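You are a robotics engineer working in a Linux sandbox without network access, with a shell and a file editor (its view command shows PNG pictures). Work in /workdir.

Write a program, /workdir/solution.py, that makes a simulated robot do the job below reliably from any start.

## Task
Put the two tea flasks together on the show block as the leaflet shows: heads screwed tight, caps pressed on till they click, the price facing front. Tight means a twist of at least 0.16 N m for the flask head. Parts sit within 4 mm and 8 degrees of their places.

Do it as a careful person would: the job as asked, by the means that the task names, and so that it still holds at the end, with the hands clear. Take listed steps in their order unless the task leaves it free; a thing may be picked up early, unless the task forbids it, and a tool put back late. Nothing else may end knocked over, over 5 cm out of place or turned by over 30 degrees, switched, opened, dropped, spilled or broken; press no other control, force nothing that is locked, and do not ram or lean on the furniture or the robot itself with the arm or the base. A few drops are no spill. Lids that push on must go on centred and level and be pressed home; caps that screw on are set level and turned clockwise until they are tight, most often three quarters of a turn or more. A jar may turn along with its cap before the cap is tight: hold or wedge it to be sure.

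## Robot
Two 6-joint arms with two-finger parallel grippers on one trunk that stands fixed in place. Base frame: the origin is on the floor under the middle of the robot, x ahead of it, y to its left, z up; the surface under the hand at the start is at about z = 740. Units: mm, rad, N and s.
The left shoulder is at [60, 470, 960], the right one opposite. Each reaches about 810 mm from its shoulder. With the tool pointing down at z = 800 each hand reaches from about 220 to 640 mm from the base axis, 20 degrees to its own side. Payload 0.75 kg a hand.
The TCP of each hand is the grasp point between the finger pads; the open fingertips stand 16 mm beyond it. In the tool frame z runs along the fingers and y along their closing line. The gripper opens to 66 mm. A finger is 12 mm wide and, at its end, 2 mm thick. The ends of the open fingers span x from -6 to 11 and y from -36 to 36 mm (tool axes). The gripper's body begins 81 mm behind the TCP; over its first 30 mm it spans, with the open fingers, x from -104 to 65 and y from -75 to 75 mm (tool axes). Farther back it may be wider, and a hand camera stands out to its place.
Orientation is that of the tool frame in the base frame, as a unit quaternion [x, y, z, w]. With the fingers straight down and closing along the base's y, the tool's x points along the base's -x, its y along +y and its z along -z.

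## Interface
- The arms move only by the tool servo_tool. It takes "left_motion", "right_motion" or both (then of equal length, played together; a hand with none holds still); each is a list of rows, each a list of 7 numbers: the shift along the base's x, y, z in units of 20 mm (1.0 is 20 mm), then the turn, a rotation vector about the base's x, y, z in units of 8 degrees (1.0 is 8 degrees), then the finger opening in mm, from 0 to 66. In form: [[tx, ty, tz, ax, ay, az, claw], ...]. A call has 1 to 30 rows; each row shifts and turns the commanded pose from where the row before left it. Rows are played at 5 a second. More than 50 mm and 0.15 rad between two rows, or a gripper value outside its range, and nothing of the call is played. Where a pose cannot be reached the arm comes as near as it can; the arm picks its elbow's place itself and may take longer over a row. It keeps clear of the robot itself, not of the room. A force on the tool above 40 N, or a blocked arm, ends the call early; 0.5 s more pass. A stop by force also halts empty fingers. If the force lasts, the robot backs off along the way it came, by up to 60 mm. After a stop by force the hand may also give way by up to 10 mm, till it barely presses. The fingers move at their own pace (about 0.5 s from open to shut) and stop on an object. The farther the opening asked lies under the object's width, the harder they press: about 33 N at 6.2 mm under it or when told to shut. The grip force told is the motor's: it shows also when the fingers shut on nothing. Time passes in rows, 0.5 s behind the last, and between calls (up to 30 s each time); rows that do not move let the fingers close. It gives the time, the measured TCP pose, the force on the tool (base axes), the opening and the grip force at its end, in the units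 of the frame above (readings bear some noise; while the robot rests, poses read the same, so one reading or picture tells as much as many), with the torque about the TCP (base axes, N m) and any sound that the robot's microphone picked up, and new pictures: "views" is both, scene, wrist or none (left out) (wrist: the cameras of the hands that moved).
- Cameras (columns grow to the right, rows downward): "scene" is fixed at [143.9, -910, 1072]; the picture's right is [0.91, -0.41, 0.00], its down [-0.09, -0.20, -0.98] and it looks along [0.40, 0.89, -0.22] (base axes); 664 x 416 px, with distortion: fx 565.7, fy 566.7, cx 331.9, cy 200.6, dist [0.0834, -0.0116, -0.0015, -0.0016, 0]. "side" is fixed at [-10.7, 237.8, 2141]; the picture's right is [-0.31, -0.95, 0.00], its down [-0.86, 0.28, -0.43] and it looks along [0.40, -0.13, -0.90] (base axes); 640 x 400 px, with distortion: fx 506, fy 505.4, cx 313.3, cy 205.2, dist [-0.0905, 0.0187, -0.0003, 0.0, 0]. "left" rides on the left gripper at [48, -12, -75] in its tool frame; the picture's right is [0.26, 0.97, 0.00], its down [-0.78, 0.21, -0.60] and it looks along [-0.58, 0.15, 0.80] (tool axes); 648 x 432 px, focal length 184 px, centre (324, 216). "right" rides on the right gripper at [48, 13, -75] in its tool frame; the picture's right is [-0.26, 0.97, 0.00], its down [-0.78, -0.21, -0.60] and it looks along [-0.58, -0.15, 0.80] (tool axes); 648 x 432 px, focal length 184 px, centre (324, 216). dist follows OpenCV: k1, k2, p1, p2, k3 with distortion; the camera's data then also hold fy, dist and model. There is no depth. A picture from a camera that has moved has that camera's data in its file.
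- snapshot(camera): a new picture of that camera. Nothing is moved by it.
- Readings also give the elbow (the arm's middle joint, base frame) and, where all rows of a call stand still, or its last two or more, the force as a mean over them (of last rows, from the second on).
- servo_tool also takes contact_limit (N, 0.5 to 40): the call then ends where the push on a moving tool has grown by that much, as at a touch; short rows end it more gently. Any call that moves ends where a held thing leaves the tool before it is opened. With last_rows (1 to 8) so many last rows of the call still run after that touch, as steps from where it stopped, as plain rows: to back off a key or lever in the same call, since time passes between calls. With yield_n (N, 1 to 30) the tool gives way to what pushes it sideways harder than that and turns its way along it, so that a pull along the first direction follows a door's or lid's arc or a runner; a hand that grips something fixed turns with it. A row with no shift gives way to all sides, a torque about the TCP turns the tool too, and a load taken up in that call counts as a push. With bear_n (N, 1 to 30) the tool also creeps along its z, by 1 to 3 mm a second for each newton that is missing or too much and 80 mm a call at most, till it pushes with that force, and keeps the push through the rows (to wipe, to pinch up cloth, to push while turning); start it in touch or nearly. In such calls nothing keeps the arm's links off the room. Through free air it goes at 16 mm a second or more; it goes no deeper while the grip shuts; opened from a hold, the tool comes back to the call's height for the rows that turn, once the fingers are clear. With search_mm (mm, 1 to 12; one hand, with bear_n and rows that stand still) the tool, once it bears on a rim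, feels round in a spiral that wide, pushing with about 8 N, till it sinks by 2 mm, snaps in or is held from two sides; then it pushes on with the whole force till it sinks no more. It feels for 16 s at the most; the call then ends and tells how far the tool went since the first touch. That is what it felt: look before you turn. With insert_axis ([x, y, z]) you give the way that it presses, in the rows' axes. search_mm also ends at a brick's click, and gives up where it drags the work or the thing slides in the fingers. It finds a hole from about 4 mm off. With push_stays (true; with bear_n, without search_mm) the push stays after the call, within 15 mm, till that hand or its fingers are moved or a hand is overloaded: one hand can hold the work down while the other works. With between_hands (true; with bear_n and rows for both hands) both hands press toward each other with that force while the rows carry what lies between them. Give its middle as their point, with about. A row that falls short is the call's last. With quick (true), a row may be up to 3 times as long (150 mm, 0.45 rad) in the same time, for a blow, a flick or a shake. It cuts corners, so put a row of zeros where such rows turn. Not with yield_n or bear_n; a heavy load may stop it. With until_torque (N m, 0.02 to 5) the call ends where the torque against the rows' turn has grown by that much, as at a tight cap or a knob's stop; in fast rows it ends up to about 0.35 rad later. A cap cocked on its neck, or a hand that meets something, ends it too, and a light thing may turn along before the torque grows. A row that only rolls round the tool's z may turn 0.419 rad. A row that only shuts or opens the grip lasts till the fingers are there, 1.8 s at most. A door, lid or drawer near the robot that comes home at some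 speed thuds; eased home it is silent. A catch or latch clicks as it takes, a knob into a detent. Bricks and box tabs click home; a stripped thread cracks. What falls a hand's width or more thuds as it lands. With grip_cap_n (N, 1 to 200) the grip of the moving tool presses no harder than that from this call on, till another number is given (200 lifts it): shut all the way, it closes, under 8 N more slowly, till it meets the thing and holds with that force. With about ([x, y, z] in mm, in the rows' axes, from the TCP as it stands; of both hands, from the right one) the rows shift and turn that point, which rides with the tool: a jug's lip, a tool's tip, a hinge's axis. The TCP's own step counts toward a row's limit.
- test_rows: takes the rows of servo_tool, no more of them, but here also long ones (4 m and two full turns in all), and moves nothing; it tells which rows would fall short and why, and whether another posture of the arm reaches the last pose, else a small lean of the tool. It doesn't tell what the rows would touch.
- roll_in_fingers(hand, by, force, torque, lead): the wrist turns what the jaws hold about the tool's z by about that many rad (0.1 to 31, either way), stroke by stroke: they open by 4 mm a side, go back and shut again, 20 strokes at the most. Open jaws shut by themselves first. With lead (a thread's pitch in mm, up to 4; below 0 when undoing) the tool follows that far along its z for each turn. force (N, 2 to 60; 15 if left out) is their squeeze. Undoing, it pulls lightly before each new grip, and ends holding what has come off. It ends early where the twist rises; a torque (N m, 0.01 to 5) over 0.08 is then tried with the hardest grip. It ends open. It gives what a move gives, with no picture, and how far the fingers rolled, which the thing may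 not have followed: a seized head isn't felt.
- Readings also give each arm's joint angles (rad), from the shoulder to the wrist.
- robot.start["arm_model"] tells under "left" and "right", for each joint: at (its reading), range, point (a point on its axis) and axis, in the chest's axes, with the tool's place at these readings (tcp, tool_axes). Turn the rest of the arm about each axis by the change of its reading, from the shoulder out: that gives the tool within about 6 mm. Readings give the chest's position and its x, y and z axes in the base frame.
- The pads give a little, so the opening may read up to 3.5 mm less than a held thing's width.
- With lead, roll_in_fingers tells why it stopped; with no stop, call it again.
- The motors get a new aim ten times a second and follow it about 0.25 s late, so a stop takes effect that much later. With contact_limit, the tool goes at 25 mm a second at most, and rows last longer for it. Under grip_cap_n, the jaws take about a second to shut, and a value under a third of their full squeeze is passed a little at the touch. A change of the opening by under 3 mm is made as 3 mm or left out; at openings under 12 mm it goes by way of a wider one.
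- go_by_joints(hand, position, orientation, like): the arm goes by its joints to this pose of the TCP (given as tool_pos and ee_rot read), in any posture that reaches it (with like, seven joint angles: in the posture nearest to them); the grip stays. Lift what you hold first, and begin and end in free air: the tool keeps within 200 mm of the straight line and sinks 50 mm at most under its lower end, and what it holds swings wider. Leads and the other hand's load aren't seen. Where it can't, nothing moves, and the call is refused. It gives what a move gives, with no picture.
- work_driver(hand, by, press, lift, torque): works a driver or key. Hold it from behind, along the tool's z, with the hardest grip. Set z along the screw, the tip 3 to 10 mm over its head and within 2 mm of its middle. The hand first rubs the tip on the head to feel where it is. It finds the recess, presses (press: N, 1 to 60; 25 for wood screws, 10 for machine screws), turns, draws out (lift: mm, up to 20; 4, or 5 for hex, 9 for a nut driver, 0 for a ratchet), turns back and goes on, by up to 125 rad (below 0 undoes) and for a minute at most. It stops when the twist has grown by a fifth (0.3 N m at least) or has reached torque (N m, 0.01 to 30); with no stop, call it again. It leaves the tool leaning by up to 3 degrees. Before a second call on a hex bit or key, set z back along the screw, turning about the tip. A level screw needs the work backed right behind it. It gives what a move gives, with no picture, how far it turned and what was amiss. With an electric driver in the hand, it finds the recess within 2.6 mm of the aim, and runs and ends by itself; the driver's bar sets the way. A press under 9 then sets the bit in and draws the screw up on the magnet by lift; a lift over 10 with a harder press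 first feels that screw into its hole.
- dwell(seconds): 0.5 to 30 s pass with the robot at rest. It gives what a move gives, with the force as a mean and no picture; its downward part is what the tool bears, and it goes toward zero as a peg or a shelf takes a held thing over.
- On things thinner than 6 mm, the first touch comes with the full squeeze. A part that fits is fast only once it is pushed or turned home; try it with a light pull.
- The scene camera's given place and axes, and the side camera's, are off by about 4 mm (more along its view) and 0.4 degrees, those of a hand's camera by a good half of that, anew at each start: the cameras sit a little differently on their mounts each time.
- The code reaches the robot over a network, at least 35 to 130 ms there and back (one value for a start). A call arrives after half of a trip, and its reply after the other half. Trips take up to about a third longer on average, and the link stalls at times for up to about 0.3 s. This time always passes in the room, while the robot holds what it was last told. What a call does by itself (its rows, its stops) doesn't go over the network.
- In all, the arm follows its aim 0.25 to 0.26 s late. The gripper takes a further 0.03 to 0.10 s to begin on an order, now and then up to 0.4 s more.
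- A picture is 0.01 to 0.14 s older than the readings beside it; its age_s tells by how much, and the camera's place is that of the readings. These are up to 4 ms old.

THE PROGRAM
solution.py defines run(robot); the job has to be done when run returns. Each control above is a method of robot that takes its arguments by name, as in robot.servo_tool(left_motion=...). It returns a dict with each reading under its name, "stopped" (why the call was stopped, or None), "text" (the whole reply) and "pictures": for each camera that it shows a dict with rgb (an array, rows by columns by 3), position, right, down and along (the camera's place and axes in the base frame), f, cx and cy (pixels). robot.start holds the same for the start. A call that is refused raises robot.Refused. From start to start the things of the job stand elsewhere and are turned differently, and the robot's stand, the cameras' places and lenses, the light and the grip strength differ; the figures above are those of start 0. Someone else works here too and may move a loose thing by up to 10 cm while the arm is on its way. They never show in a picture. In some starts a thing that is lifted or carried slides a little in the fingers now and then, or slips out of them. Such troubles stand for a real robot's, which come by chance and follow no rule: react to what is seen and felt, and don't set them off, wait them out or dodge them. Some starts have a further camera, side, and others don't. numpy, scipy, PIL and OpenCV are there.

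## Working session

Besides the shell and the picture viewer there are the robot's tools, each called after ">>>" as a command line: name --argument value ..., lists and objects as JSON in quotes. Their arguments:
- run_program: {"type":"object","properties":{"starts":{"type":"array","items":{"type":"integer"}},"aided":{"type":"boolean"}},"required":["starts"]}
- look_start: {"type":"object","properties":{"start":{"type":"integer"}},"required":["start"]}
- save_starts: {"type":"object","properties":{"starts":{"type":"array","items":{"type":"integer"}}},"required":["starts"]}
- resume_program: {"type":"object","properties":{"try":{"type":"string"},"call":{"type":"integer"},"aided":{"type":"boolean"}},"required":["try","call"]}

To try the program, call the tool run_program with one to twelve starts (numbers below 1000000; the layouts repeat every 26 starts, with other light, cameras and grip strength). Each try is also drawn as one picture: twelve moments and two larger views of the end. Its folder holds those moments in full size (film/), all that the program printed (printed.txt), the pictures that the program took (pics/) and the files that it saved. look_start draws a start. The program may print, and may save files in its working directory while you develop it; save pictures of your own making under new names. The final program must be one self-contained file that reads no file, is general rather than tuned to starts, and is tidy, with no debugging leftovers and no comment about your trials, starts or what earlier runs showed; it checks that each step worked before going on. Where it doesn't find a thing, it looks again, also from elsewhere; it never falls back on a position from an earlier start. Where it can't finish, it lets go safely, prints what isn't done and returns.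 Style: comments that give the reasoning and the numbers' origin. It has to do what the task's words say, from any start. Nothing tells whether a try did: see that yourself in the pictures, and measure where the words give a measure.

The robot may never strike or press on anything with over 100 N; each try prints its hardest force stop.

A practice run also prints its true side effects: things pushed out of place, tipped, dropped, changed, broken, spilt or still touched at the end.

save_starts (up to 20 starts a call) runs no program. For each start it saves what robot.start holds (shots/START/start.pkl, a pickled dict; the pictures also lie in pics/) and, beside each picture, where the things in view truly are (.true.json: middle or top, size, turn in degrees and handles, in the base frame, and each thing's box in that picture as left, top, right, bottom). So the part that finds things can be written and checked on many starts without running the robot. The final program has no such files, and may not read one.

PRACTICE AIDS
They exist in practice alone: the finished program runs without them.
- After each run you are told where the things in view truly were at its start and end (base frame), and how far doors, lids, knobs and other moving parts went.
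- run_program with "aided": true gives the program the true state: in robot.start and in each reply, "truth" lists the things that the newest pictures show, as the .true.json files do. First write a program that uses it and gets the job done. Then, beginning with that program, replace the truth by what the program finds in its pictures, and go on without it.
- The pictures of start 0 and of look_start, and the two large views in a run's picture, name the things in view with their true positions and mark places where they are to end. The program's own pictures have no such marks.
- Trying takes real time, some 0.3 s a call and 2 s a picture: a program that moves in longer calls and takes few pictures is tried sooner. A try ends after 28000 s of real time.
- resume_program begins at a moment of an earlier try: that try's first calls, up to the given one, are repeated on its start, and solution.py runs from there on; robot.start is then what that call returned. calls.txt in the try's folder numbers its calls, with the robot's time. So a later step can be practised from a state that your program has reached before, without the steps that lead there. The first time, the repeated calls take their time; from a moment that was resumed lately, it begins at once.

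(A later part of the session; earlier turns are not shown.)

```bash
cd /workdir; sed -n 1,520p solution.py
```

```text
import collections
import contextlib
import copy
import functools
import itertools

import cv2
import numpy as np
from scipy.spatial import ConvexHull
from scipy.spatial.transform import Rotation

# ----------------------------------------------------------------------------
# Poses are 4 x 4 matrices, lengths are mm.
# ----------------------------------------------------------------------------
EX, EY, EZ = np.eye(3)
DEG = np.pi / 180


def unit(v):
    v = np.asarray(v, float)
    return v / np.maximum(np.linalg.norm(v, axis=-1, keepdims=True), 1e-9)


def rot(vector):
    return Rotation.from_rotvec(vector).as_matrix()


def rotvec(matrix):
    return Rotation.from_matrix(matrix[:3, :3]).as_rotvec()


def pose(t=(0, 0, 0), R=np.eye(3)):
    T = np.eye(4)
    T[:3, :3], T[:3, 3] = R, t
    return T


def inv(T):
    return pose(-T[:3, :3].T @ T[:3, 3], T[:3, :3].T)


def apply(T, points):
    return np.asarray(points, float) @ T[:3, :3].T + T[:3, 3]


def shifted(T, by):
    return pose(T[:3, 3] + by, T[:3, :3])


def turned(T, vector, about):
    R = rot(vector)
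    return pose(R @ (T[:3, 3] - about) + about, R @ T[:3, :3])


def angle_between(a, b):
    return np.arccos(np.clip(unit(a) @ unit(b), -1, 1))


def wrap(angle):
    return (angle + np.pi) % (2 * np.pi) - np.pi


def heading(vector):
    return np.arctan2(vector[1], vector[0])


def twist(T, origin):
    """The shift and the turn that lead from the pose origin to the pose T."""
    return np.r_[T[:3, 3] - origin[:3, 3], rotvec(T[:3, :3] @ origin[:3, :3].T)]


def moved(T, by):
    return pose(T[:3, 3] + by[:3], rot(by[3:]) @ T[:3, :3])


def spin(angle):
    return pose(R=rot(angle * EZ))


def spun_like(T, model):
    """The pose T, turned about its own z to be as like the model as it can."""
    M = T[:3, :3].T @ model[:3, :3]
    return T @ spin(np.arctan2(M[1, 0] - M[0, 1], M[0, 0] + M[1, 1]))


def levelled(T, z):
    return spun_like(pose(np.r_[T[:2, 3], z]), T)


def lean(T):
    return angle_between(T[:3, 2], EZ)


# ----------------------------------------------------------------------------
# Shapes: what hides what, and which edges a camera should see.
# ----------------------------------------------------------------------------
class Shape:
    """Tubes (round the own z), convex solids and thin rods, with the edges worth matching.

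    step is the direction in log-RGB in which the colour changes from the shape to
    whatever lies behind its outline; None where that can go either way.
    """

    def __init__(self, tubes=(), solids=(), rods=(), circles=(), lines=(), flanks=None, step=None):
        self.tubes = list(tubes)                # (inner radius, outer radius, low z, high z)
        self.rods = [(np.asarray(a, float), np.asarray(b, float), radius) for a, b, radius in rods]
        self.solids = [np.asarray(s, float) for s in solids] + [prism(*rod) for rod in self.rods]
        self.planes = [np.unique(ConvexHull(s).equations.round(5), axis=0) for s in self.solids]
        self.circles = list(circles)            # (radius, z)
        self.lines = [np.asarray(line, float) for line in lines]
        self.flanks = [t[1:] for t in self.tubes] if flanks is None else list(flanks)
        self.step = np.zeros(3) if step is None else unit(step)
        corners = [box((-r, r), (-r, r), (low, high)) for _, r, low, high in self.tubes] + self.solids + self.lines
        self.bounds = np.array([np.vstack(corners).min(0), np.vstack(corners).max(0)])

    def edges(self, eye, spacing):
        """Points and tangents of the edges; the flanks of tubes and rods depend on the eye."""
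        points, tangents, lines = [], [], list(self.lines)
        for radius, z in self.circles:
            points.append(circle(radius, z, max(24, int(2 * np.pi * radius / spacing))))
            tangents.append(np.cross(EZ, points[-1]) / radius)
        for radius, low, high in self.flanks:
            if np.hypot(*eye[:2]) > 1.05 * radius:
                for a in heading(eye) + np.array([-1, 1]) * np.arccos(radius / np.hypot(*eye[:2])):
                    x, y = radius * np.cos(a), radius * np.sin(a)
                    lines.append(np.array([[x, y, low], [x, y, high]]))
        for a, b, radius in self.rods:
            lines += [np.array([a, b]) + side * radius * unit(np.cross(b - a, eye - a)) for side in (1, -1)]
        for a, b in lines:
            n = max(2, int(np.linalg.norm(b - a) / spacing))
            points.append(a + (b - a) * ((np.arange(n) + 0.5) / n)[:, None])
            tangents.append(np.tile(unit(b - a), (n, 1)))
        return (np.vstack(points), np.vstack(tangents)) if points else (np.zeros((0, 3)),) * 2

    def hides(self, points, eye, slack=0.2):
        """Whether the way from each point to the eye runs through the shape, shrunk by slack."""
        way = eye - points
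        hidden = np.zeros(len(points), bool)
        with np.errstate(divide='ignore', invalid='ignore'):
            a = (way[:, :2] ** 2).sum(1)
            mid = -(points[:, :2] * way[:, :2]).sum(1) / a
            nearest = (points[:, :2] ** 2).sum(1) - a * mid ** 2
            for inner, outer, low, high in self.tubes:
                t0, t1 = (low + slack - points[:, 2]) / way[:, 2], (high - slack - points[:, 2]) / way[:, 2]
                half = np.sqrt(((outer - slack) ** 2 - nearest) / a)
                enter = np.maximum(np.maximum(np.minimum(t0, t1), mid - half), 0)
                leave = np.minimum(np.minimum(np.maximum(t0, t1), mid + half), 1)
                bore = np.sqrt(((inner + slack) ** 2 - nearest) / a) if inner else np.nan
                hidden |= (enter < leave) & ~((enter > mid - bore) & (leave < mid + bore))
            for planes in self.planes:
                height, rate = points @ planes[:, :3].T + planes[:, 3] + slack, way @ planes[:, :3].T
                t = -height / np.where(rate == 0, 1e-12, rate)
                hidden |= np.where(rate < 0, t, 0).max(1).clip(0) < np.where(rate >= 0, t, 1).min(1).clip(None, 1)
        return hidden

    def distance(self, points):
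        """How far the points are from the shape; negative inside."""
        r, z = np.hypot(points[:, 0], points[:, 1]), points[:, 2]
        nearest = np.full(len(points), np.inf)
        for inner, outer, low, high in self.tubes:
            dr, dz = np.maximum(r - outer, inner - r) if inner else r - outer, np.maximum(low - z, z - high)
            nearest = np.minimum(nearest, np.hypot(dr.clip(0), dz.clip(0)) + np.maximum(dr, dz).clip(None, 0))
        for planes in self.planes:
            nearest = np.minimum(nearest, (points @ planes[:, :3].T + planes[:, 3]).max(1))
        return nearest

    def skin(self, spacing):
        """Points spread over the outside of the shape."""
        points = []
        for _, outer, low, high in self.tubes:
            for z in np.linspace(low, high, 2 + int((high - low) / spacing)):
                points.append(circle(outer, z, 4 + int(2 * np.pi * outer / spacing)))
        for corners in self.solids:
            for a, b, c in corners[ConvexHull(corners).simplices]:
                n = 1 + int(2 * max(np.linalg.norm([a - b, b - c, c - a], axis=1)) / spacing)
                points.append([(i * a + j * b + (n - i - j) * c) / n for i in range(n + 1) for j in range(n + 1 - i)])
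        points = np.vstack(self.solids + points)
        first = np.unique(np.round(points / spacing), axis=0, return_index=True)[1]
        return points[np.union1d(first, np.arange(sum(len(s) for s in self.solids)))]


def circle(radius, z, n):
    a = np.linspace(0, 2 * np.pi, n, endpoint=False)
    return np.c_[radius * np.cos(a), radius * np.sin(a), z + 0 * a]


def prism(a, b, radius):
    rim = Rotation.align_vectors([b - a], [EZ])[0].apply(circle(radius, 0, 8))
    return np.vstack([a + rim, b + rim])


def box(x, y, z):
    return np.array(list(itertools.product(x, y, z)), float)


def loop(corners):
    corners = list(corners)
    return list(zip(corners, corners[1:] + corners[:1]))


def outline(x, y, z):
    return loop([(x[0], y[0], z), (x[1], y[0], z), (x[1], y[1], z), (x[0], y[1], z)])


class Body:
    def __init__(self, shape, T):
        self.shape, self.T = shape, T

    def hides(self, points, eye, slack=0.2):
        local = np.linalg.inv(self.T)
        points, eye = apply(local, points), apply(local, eye)
        # Only lines of sight that pass the shape's bounding ball need the full test.
        middle, radius = self.shape.bounds.mean(0), np.linalg.norm(np.ptp(self.shape.bounds, axis=0)) / 2
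        hidden = np.linalg.norm(np.cross(unit(points - eye), middle - eye), axis=1) < radius + abs(slack)
        if hidden.any():
            hidden[hidden] = self.shape.hides(points[hidden], eye, slack)
        return hidden

    def distance(self, points, cap):
        """Distances of the points from the body, worked out only where they are under cap."""
        local = apply(inv(self.T), points)
        near = ((local > self.shape.bounds[0] - cap) & (local < self.shape.bounds[1] + cap)).all(1)
        result = np.full(len(points), float(cap))
        result[near] = self.shape.distance(local[near]).clip(None, cap)
        return result


class Picture:
    """One camera picture; T is the camera's pose (right, down, along) as far as it is known."""

    def __init__(self, data):
        self.rgb = cv2.GaussianBlur(np.asarray(data['rgb'], np.float32), (0, 0), 0.6)
        # In logarithms a shadow shifts all three colours alike and exposure drops out.
        self.log = np.log(self.rgb + 12)
        axes = Rotation.from_matrix(np.array([data['right'], data['down'], data['along']]).T)
        self.T = pose(data['position'], axes.as_matrix())
        self.f = np.array([data['f'], data.get('fy', data['f'])])
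        self.centre = np.array([data['cx'], data['cy']]) - 0.5      # counted from the first pixel's middle
        self.dist = data.get('dist')
        self.size = np.array(self.rgb.shape[1::-1])
        self.screens, self.other_arm = [], []   # the robot's bodies in the way; the first ride with this camera

    @property
    def eye(self):
        return self.T[:3, 3]

    def project(self, points):
        p = apply(inv(self.T), points)
        xy = p[..., :2] / np.maximum(p[..., 2:], 1e-3)
        if self.dist is not None:
            k1, k2, p1, p2, k3 = self.dist
            xy = xy.clip(-1.2, 1.2)             # the lens polynomial folds back far outside the picture
            x, y = xy[..., 0], xy[..., 1]
            r2 = x * x + y * y
            gain = 1 + r2 * (k1 + r2 * (k2 + r2 * k3))
            xy = np.stack([x * gain + 2 * p1 * x * y + p2 * (r2 + 2 * x * x),
                           y * gain + 2 * p2 * x * y + p1 * (r2 + 2 * y * y)], -1)
        return xy * self.f + self.centre

    def shows(self, uv, margin=3):
        return ((uv > margin) & (uv < self.size - 1 - margin)).all(-1)

    def sees(self, points, things=(), slack=-0.5):
        """Whether the points are in the picture, and behind neither the robot nor the things."""
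        seen = self.shows(self.project(points))
        for body in self.screens:
            seen[seen] = ~body.hides(apply(inv(self.T), points[seen]), np.zeros(3), min(slack, -1.0))
        for body in [*things, *self.other_arm]:
            seen[seen] = ~body.hides(points[seen], self.eye, slack)
        return seen

    def at(self, image, uv):
        flat = np.asarray(uv, np.float32).reshape(-1, 2)
        pad = np.zeros((1000 - len(flat) % 1000, 2), np.float32)    # remap wants a 2-D map of modest size
        grid = np.vstack([flat, pad]).reshape(-1, 1000, 2)
        out = cv2.remap(image, grid, None, cv2.INTER_LINEAR, borderMode=cv2.BORDER_REPLICATE)
        return out.reshape(-1, *image.shape[2:])[:len(flat)].reshape(*np.shape(uv)[:-1], *image.shape[2:])


class Edges:
    """The edges of some bodies that a picture should show, and the colour steps found across them."""

    def __init__(self, picture, bodies, others, reach, outlines_only=False, gap_px=3.0):
        self.picture, eye = picture, picture.eye
        points, tangents, steps, owners = [], [], [], []
        for k, body in enumerate(bodies):
            local = apply(np.linalg.inv(body.T), eye)
            p, t = body.shape.edges(local, max(1.0, gap_px * np.linalg.norm(local) / picture.f[0]))
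            # An edge with the shape on just one side of it is part of the outline.
            side, far = 0.8 * unit(np.cross(t, p - local)), local + 3 * (p - local)
            inside = (body.shape.hides(far + 3 * side, local, 0).astype(int)
                      - body.shape.hides(far - 3 * side, local, 0))
            if not (body.shape.tubes or body.shape.solids):
                inside[:] = 1                   # bare lines are listed with the inside on their left
            keep = (inside != 0) if outlines_only else np.ones(len(p), bool)
            points.append(apply(body.T, p[keep]))
            tangents.append(t[keep] @ body.T[:3, :3].T)
            steps.append(inside[keep, None] * body.shape.step * np.linalg.det(body.T))
            owners.append(np.full(keep.sum(), k))
        points, tangents, steps, owners = (np.concatenate(a) for a in (points, tangents, steps, owners))
        seen = picture.sees(points, others)
        for body in bodies:
            seen[seen] = ~body.hides(points[seen], eye)
        self.points, self.steps, self.owners = points[seen], steps[seen], owners[seen]
        self.uv = picture.project(self.points)
        along = unit(picture.project(self.points + 0.1 * tangents[seen]) - self.uv)
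        self.normals = np.c_[-along[:, 1], along[:, 0]]
        self.search(along, reach)

    def search(self, along, reach):
        """Up to six colour steps within reach of each point, to a fraction of a pixel."""
        picture = self.picture
        s = np.arange(-reach - 2, reach + 2.1, 0.5 if reach < 8 else 1.0)
        k = int(round(1 / (s[1] - s[0])))
        uv = self.uv[:, None] + s[:, None] * self.normals[:, None]
        profile = sum(picture.at(picture.rgb, uv + d * along[:, None]) for d in (-1.2, 0, 1.2)) / 3
        # Differences of the plain values put an edge where it is; dividing by the brightness
        # a little farther off on both sides weighs it the same in light and in shade.
        level = cv2.blur(profile, (6 * k + 1, 1))[:, k:-k] + 12 if len(uv) else profile[:, k:-k]
        change = (profile[:, 2 * k:] - profile[:, :-2 * k]) / level
        signed = self.steps.any(1)[:, None]
        strength = np.where(signed, (change * self.steps[:, None]).sum(2), np.linalg.norm(change, axis=2))
        before, here, after = strength[:, :-2], strength[:, 1:-1], strength[:, 2:]
        peak = (here > before) & (here >= after) & (here > 0.02) & picture.shows(uv[:, k + 1:-k - 1], 1)
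        place = s[k + 1:-k - 1] + (after - before) / np.maximum(2 * here - before - after, 1e-6) / (2 * k)
        best = np.argsort(-np.where(peak, here, 0), axis=1)[:, :6]
        self.offsets = np.take_along_axis(place, best, 1)
        found = np.take_along_axis(np.where(peak, here, 0), best, 1)
        self.weights = found ** 2 / (found ** 2 + 0.1 ** 2)     # grain stays under 0.05, true edges pass 0.1

    def shift(self, move):
        return ((self.picture.project(apply(move, self.points)) - self.uv) * self.normals).sum(1)

    def pull(self, shift, sigma):
        """How sure each point is to have its edge nearby, and how far off that lies (pixels)."""
        miss = self.offsets - shift[:, None]
        vote = self.weights * np.exp(-0.5 * (miss / sigma) ** 2)
        total = vote.sum(1)
        return total / (total + 0.15), (vote * miss).sum(1) / np.maximum(total, 1e-9)

    def support(self, shift=0.0, sigma=1.0):
        miss = self.offsets - np.reshape(shift, (-1, 1))
        return (self.weights * np.exp(-0.5 * (miss / sigma) ** 2)).max(1, initial=0)


def freedom(shift=(0, 0, 0), turn=(0, 0, 0), axes=np.eye(3)):
    """One column (shift, turn) for each way that a thing may be off, scaled to one sigma (mm, degrees)."""
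    B = np.zeros((6, 6))
    B[:3, :3], B[3:, 3:] = axes * np.broadcast_to(shift, 3), axes * np.broadcast_to(turn, 3) * DEG
    return B[:, B.any(0)]


class Fit:
    """The rigid move that lays the bodies' edges on those in the pictures.

    stages are (search reach in pixels, outlines only). Each stage shares every point out
    among the steps found near it, with a window that narrows from round to round.
    """

    def __init__(self, pictures, bodies, others, about, free, stages=((6, False), (3, False)), start=None):
        def move(a):
            twist = free @ a
            return shifted(turned(np.eye(4), twist[3:], about), twist[:3])

        a = np.zeros(free.shape[1]) if start is None else np.array(start, float)
        for reach, outlines_only in stages:
            placed = [Body(b.shape, move(a) @ b.T) for b in bodies]
            self.edges = [Edges(p, placed, others, reach, outlines_only) for p in pictures]
            back = inv(move(a))
            shifts = [e.shift(np.eye(4)) for e in self.edges]
            slopes = [np.stack([e.shift(move(a + 0.01 * d) @ back) / 0.01 for d in np.eye(len(a))], 1)
                      for e in self.edges]
            for sigma in np.geomspace(reach / 2, max(0.6, reach / 10), 8):
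                info, gradient = np.eye(len(a)), -a
                for e, shift, J in zip(self.edges, shifts, slopes):
                    sure, miss = e.pull(shift, sigma)
                    # Neighbouring points err together, so each counts as if twice as noisy.
                    w = sure / (2 * sigma) ** 2
                    info, gradient = info + (J.T * w) @ J, gradient + J.T @ (w * miss)
                a = a + np.linalg.solve(info, gradient)
                shifts = [e.shift(move(a) @ back) for e in self.edges]
        self.move, self.a, self.doubt = move(a), a, np.linalg.inv(info)
        self.covariance = free @ self.doubt @ free.T
        self.supports = [e.support(shift) for e, shift in zip(self.edges, shifts)]
        self.count = sum(len(s) for s in self.supports)
        self.total = sum(s.sum() for s in self.supports)
        self.support = self.total / max(self.count, 1)


# ----------------------------------------------------------------------------
# The kit. All sizes were measured in close-up pictures. Places are given in the
# kit's own frame: on the floor under the middle of the show block, x away from
# the robot, y to its left. Where that frame lies is found anew in every run.
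# ----------------------------------------------------------------------------
TABLE_TOP, BOARD_TOP, BLOCK_TOP = 740.0, 748.0, 758.3
BOARD_X, BOARD_Y = (-192.3, 146.2), (-429.3, 429.3)
BLOCK_X, BLOCK_Y = (-62.3, 62.3), (-115.0, 115.0)
SEATS = {1: (15.6, 60.1, BLOCK_TOP), -1: (15.6, -60.1, BLOCK_TOP)}      # by side: 1 is left, -1 is right
SLOT = (-44.2, 0.0, BLOCK_TOP)
STANDS = {1: (-102.5, 175.0, BOARD_TOP), -1: (-102.5, -175.0, BOARD_TOP)}
HOLDER = (-147.5, 0.0, BOARD_TOP)

# The board is blue and all around it is wood, which gives its outline a known colour step.
BOARD = Body(Shape(solids=[box(BOARD_X, BOARD_Y, (-1, 0))], lines=outline(BOARD_X, BOARD_Y, 0), step=(1, 0, -1)),
             pose((0, 0, BOARD_TOP)))
BLOCK = Body(Shape(solids=[box(BLOCK_X, BLOCK_Y, (BOARD_TOP, BLOCK_TOP))], step=(-1, 0, 1),
                   lines=outline(BLOCK_X, BLOCK_Y, BOARD_TOP) + outline(BLOCK_X, BLOCK_Y, BLOCK_TOP)), pose())
SEAT = Shape(tubes=[(32.1, 36.5, 0, 8.5)], circles=[(r, z) for r in (32.1, 36.5) for z in (0.1, 8.5)])
SLOT_WALLS = Shape(solids=[box((2.1 * s, 7 * s), (-33.5, 33.5), (0, 10.2)) for s in (1, -1)]
                   + [box((-7, 7), (29.5 * s, 33.5 * s), (0, 10.2)) for s in (1, -1)],
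                   lines=outline((-7, 7), (-33.5, 33.5), 0.1) + outline((-2.1, 2.1), (-29.5, 29.5), 10.2))
SHOW_BLOCK = [BLOCK, Body(SLOT_WALLS, pose(SLOT))] + [Body(SEAT, pose(place)) for place in SEATS.values()]

TABLE = Body(Shape(solids=[box((-900, 900), (-1200, 1200), (600, TABLE_TOP)),
                           box(BOARD_X, BOARD_Y, (TABLE_TOP, BOARD_TOP - 1))]), pose())
LEAFLET = Body(Shape(lines=loop([(161, 210, 746), (161, -210, 746), (305, -210, 1005), (305, 210, 1005)]),
                     step=(-1, -1, -1)), pose())
FITTINGS = [Body(Shape(solids=[box((-5, 5), (-21, 21), (0, 9))]), pose(HOLDER))]
FITTINGS += [Body(Shape(tubes=[(0, 25, 0, 7.5), (0, 17, 0, 13)]), pose(place)) for place in STANDS.values()]


def easel(margin):
    """The leaflet and its easel as an obstacle."""
    profile = (157 - margin, 740), (157 - margin, 748), (303 - margin, 1010), (330, 1010), (400, 740)
    return Shape(solids=[[(x, y, z) for x, z in profile for y in (-210 - margin, 210 + margin)]])


class Kind:
    """A sort of part. Its frame is at the middle of its underside, z up when it stands as it should."""

    def __init__(self, name, shape, width, grip_height, grip_force, round_=True):
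        self.name, self.shape, self.round = name, shape, round_
        self.width, self.grip_height, self.grip_force = width, grip_height, grip_force
        self.height = shape.bounds[1, 2]
        self.skin = shape.skin(8)
        points = np.random.default_rng(0).uniform(*shape.bounds, (4000, 3))
        self.inside = points[shape.distance(points) < 0][:150]


BOOT = Kind('boot', Shape(tubes=[(27.6, 29.4, 1.5, 25.7), (0, 28, 0, 3)], flanks=[(29.4, 1.5, 25.7)],
                          circles=[(29.4, 25.7), (27.6, 25.7), (29, 0.5)]), 58.8, 21, 12)
FLASK = Kind('flask', Shape(tubes=[(0, 26, 3.4, 106), (0, 22.6, 0, 3.4), (0, 23.6, 106, 112), (17.9, 19.5, 112, 130)],
                            flanks=[(26, 3.4, 106), (19.5, 119, 129)],
                            circles=[(25, 1.1), (23.6, 112), (17.9, 130), (19.5, 130)]), 52, 70, 25)
LOOP = Kind('loop', Shape(rods=[((27, 8.3 * s, 3.1), (41, 8.9 * s, 3.1), 2.4) for s in (1, -1)]
                          + [((46.7, -4, 3.1), (46.7, 4, 3.1), 2.4)]), 22, 4, 0, round_=False)
RING = Kind('carry ring', Shape(tubes=[(21.2, 27.15, 0, 6)], rods=LOOP.shape.rods,
                                circles=[(27.15, 6), (21.2, 6), (27.15, 0.1)]), 54.6, 4, 12, round_=False)
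# With the colour step away from yellow, a rod's two sides cannot be mixed up, which would be worth 10 degrees.
YELLOW_RING = Shape(RING.shape.tubes, rods=RING.shape.rods, circles=RING.shape.circles, step=(-0.8, -0.8, 1))
STRAINER = Kind('strainer', Shape(tubes=[(0, 16.2, 4, 42), (0, 12.5, 0, 4), (15.1, 20.25, 42, 50)],
                                  flanks=[(16.2, 5, 42), (20.25, 42, 50)],
                                  circles=[(20.25, 50), (15.1, 50), (20.25, 42), (14.9, 1.3)]), 40.2, 48.5, 12)
HEAD = Kind('head', Shape(tubes=[(0, 26.3, 0, 23.5), (6.4, 10.7, 23.5, 36.6)],
                          circles=[(26.3, 0.1), (26.3, 23.5), (10.7, 36.6), (6.4, 36.6)]), 51.7, 14, 30)
CAP = Kind('cap', Shape(tubes=[(0, 17.1, 0, 14.3), (0, 14.2, 14.3, 18)], flanks=[(17.1, 0, 14.3)],
                        circles=[(17.1, 0.1), (17.1, 14.3), (14.2, 18)]), 34.1, 11, 20)
SIGN_X, SIGN_Y = (-1.5, 1.5), (-29, 29)
PRICE_LABEL = loop([(-1.6, -27.1, 11.5), (-1.6, 27.1, 11.5), (-1.6, 27.1, 45.9), (-1.6, -27.1, 45.9)])  # on the front only
SIGN = Kind('price sign', Shape(solids=[box(SIGN_X, SIGN_Y, (0, 48))],
                                lines=PRICE_LABEL + outline(SIGN_X, SIGN_Y, 48) + outline(SIGN_X, SIGN_Y, 0.1)
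                                + [((x, y, 0), (x, y, 48)) for x in SIGN_X for y in SIGN_Y]),
            58, 36, 6, round_=False)


# In the leaflet's order: what each part goes on (None: the block), how high over that one's
# underside it ends, and how far it sinks from where it can first touch.
STACK = {BOOT: (None, 1.7, 6.8), FLASK: (BOOT, 4.0, 21.7), RING: (FLASK, 112.0, 17.6), STRAINER: (FLASK, 87.6, 42.0),
         HEAD: (FLASK, 124.0, 13.6), CAP: (HEAD, 26.3, 10.3), SIGN: (None, 1.7, 11.3)}
HEAD_TRAVEL, CAP_TRAVEL = 4.5, 1.8      # how much farther they sink till screwed tight and clicked on
PITCH = 3.0


class Part(Body):
    def __init__(self, kind, side, colour, T=None):
        super().__init__(kind.shape, T)
        self.kind, self.side, self.colour = kind, side, colour
        self.name = {1: 'left ', -1: 'right ', 0: ''}[side] + kind.name
        self.unplace()
        self.not_at = []                        # places where a closer look did not bear it out

    def unplace(self):
        self.offered = self.placed = self.threaded = self.tight = self.finished = False
        self.sunk, self.setbacks = 0.0, 0

    def sink_to(self, depth):
        self.T, self.sunk = shifted(self.T, (self.sunk - depth) * EZ), depth

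    def at(self, T):
        other = copy.copy(self)
        other.T = T
        return other

    @property
    def middle(self):
        return apply(self.T, self.kind.height / 2 * EZ)


# ----------------------------------------------------------------------------
# The arm. Link lengths and ranges are those of robot.start["arm_model"]. Its
# third joint is locked; the other six are counted so that both arms are alike.
# ----------------------------------------------------------------------------
SHOULDER = np.array([60.0, 470.0, 960.0])
UPPER_ARM, FOREARM, HAND = np.array([59.55, 0.0, 300.0]), 300.0, 199.7
JOINTS = [0, 1, 3, 4, 5, 6]
JOINT_SIGNS = {1: np.array([-1, 1, 1, -1, 1, -1]), -1: np.ones(6)}
JOINT_RANGE = np.array([(-3.05, 3.05), (-1.81, 1.22), (0.04, 3.10), (-3.05, 3.05), (-1.83, 2.19), (-3.05, 3.05)])
WRIST_REACH = 596.0                 # from the shoulder; rows fall short from about 597 mm on
STIFFNESS = np.array([140, 235, 360, 42, 97, 40])      # N m / rad, from the force read against the joints' lag
LAG_LEARNING = np.array([0.3, 0.7, 0.7, 0, 0.5, 0])    # the share of a miss that is put down to the lag
DOWN = np.diag([-1.0, 1.0, -1.0])   # the tool with its fingers straight down
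OPEN = 66.0
PAD = np.array([4.0, 0.0, 8.0])     # the middle of the pads' last 16 mm, in the tool frame


def chain(q):
    """The tool's pose in the shoulder's frame, and each joint's axis and a point on it."""
    R, axes, frames = np.eye(3), [], []
    for angle, (i, j, k) in zip(q, [(0, 1, 2), (2, 0, 1), (2, 0, 1), (0, 1, 2), (2, 0, 1), (0, 1, 2)]):
        step = np.eye(3)
```

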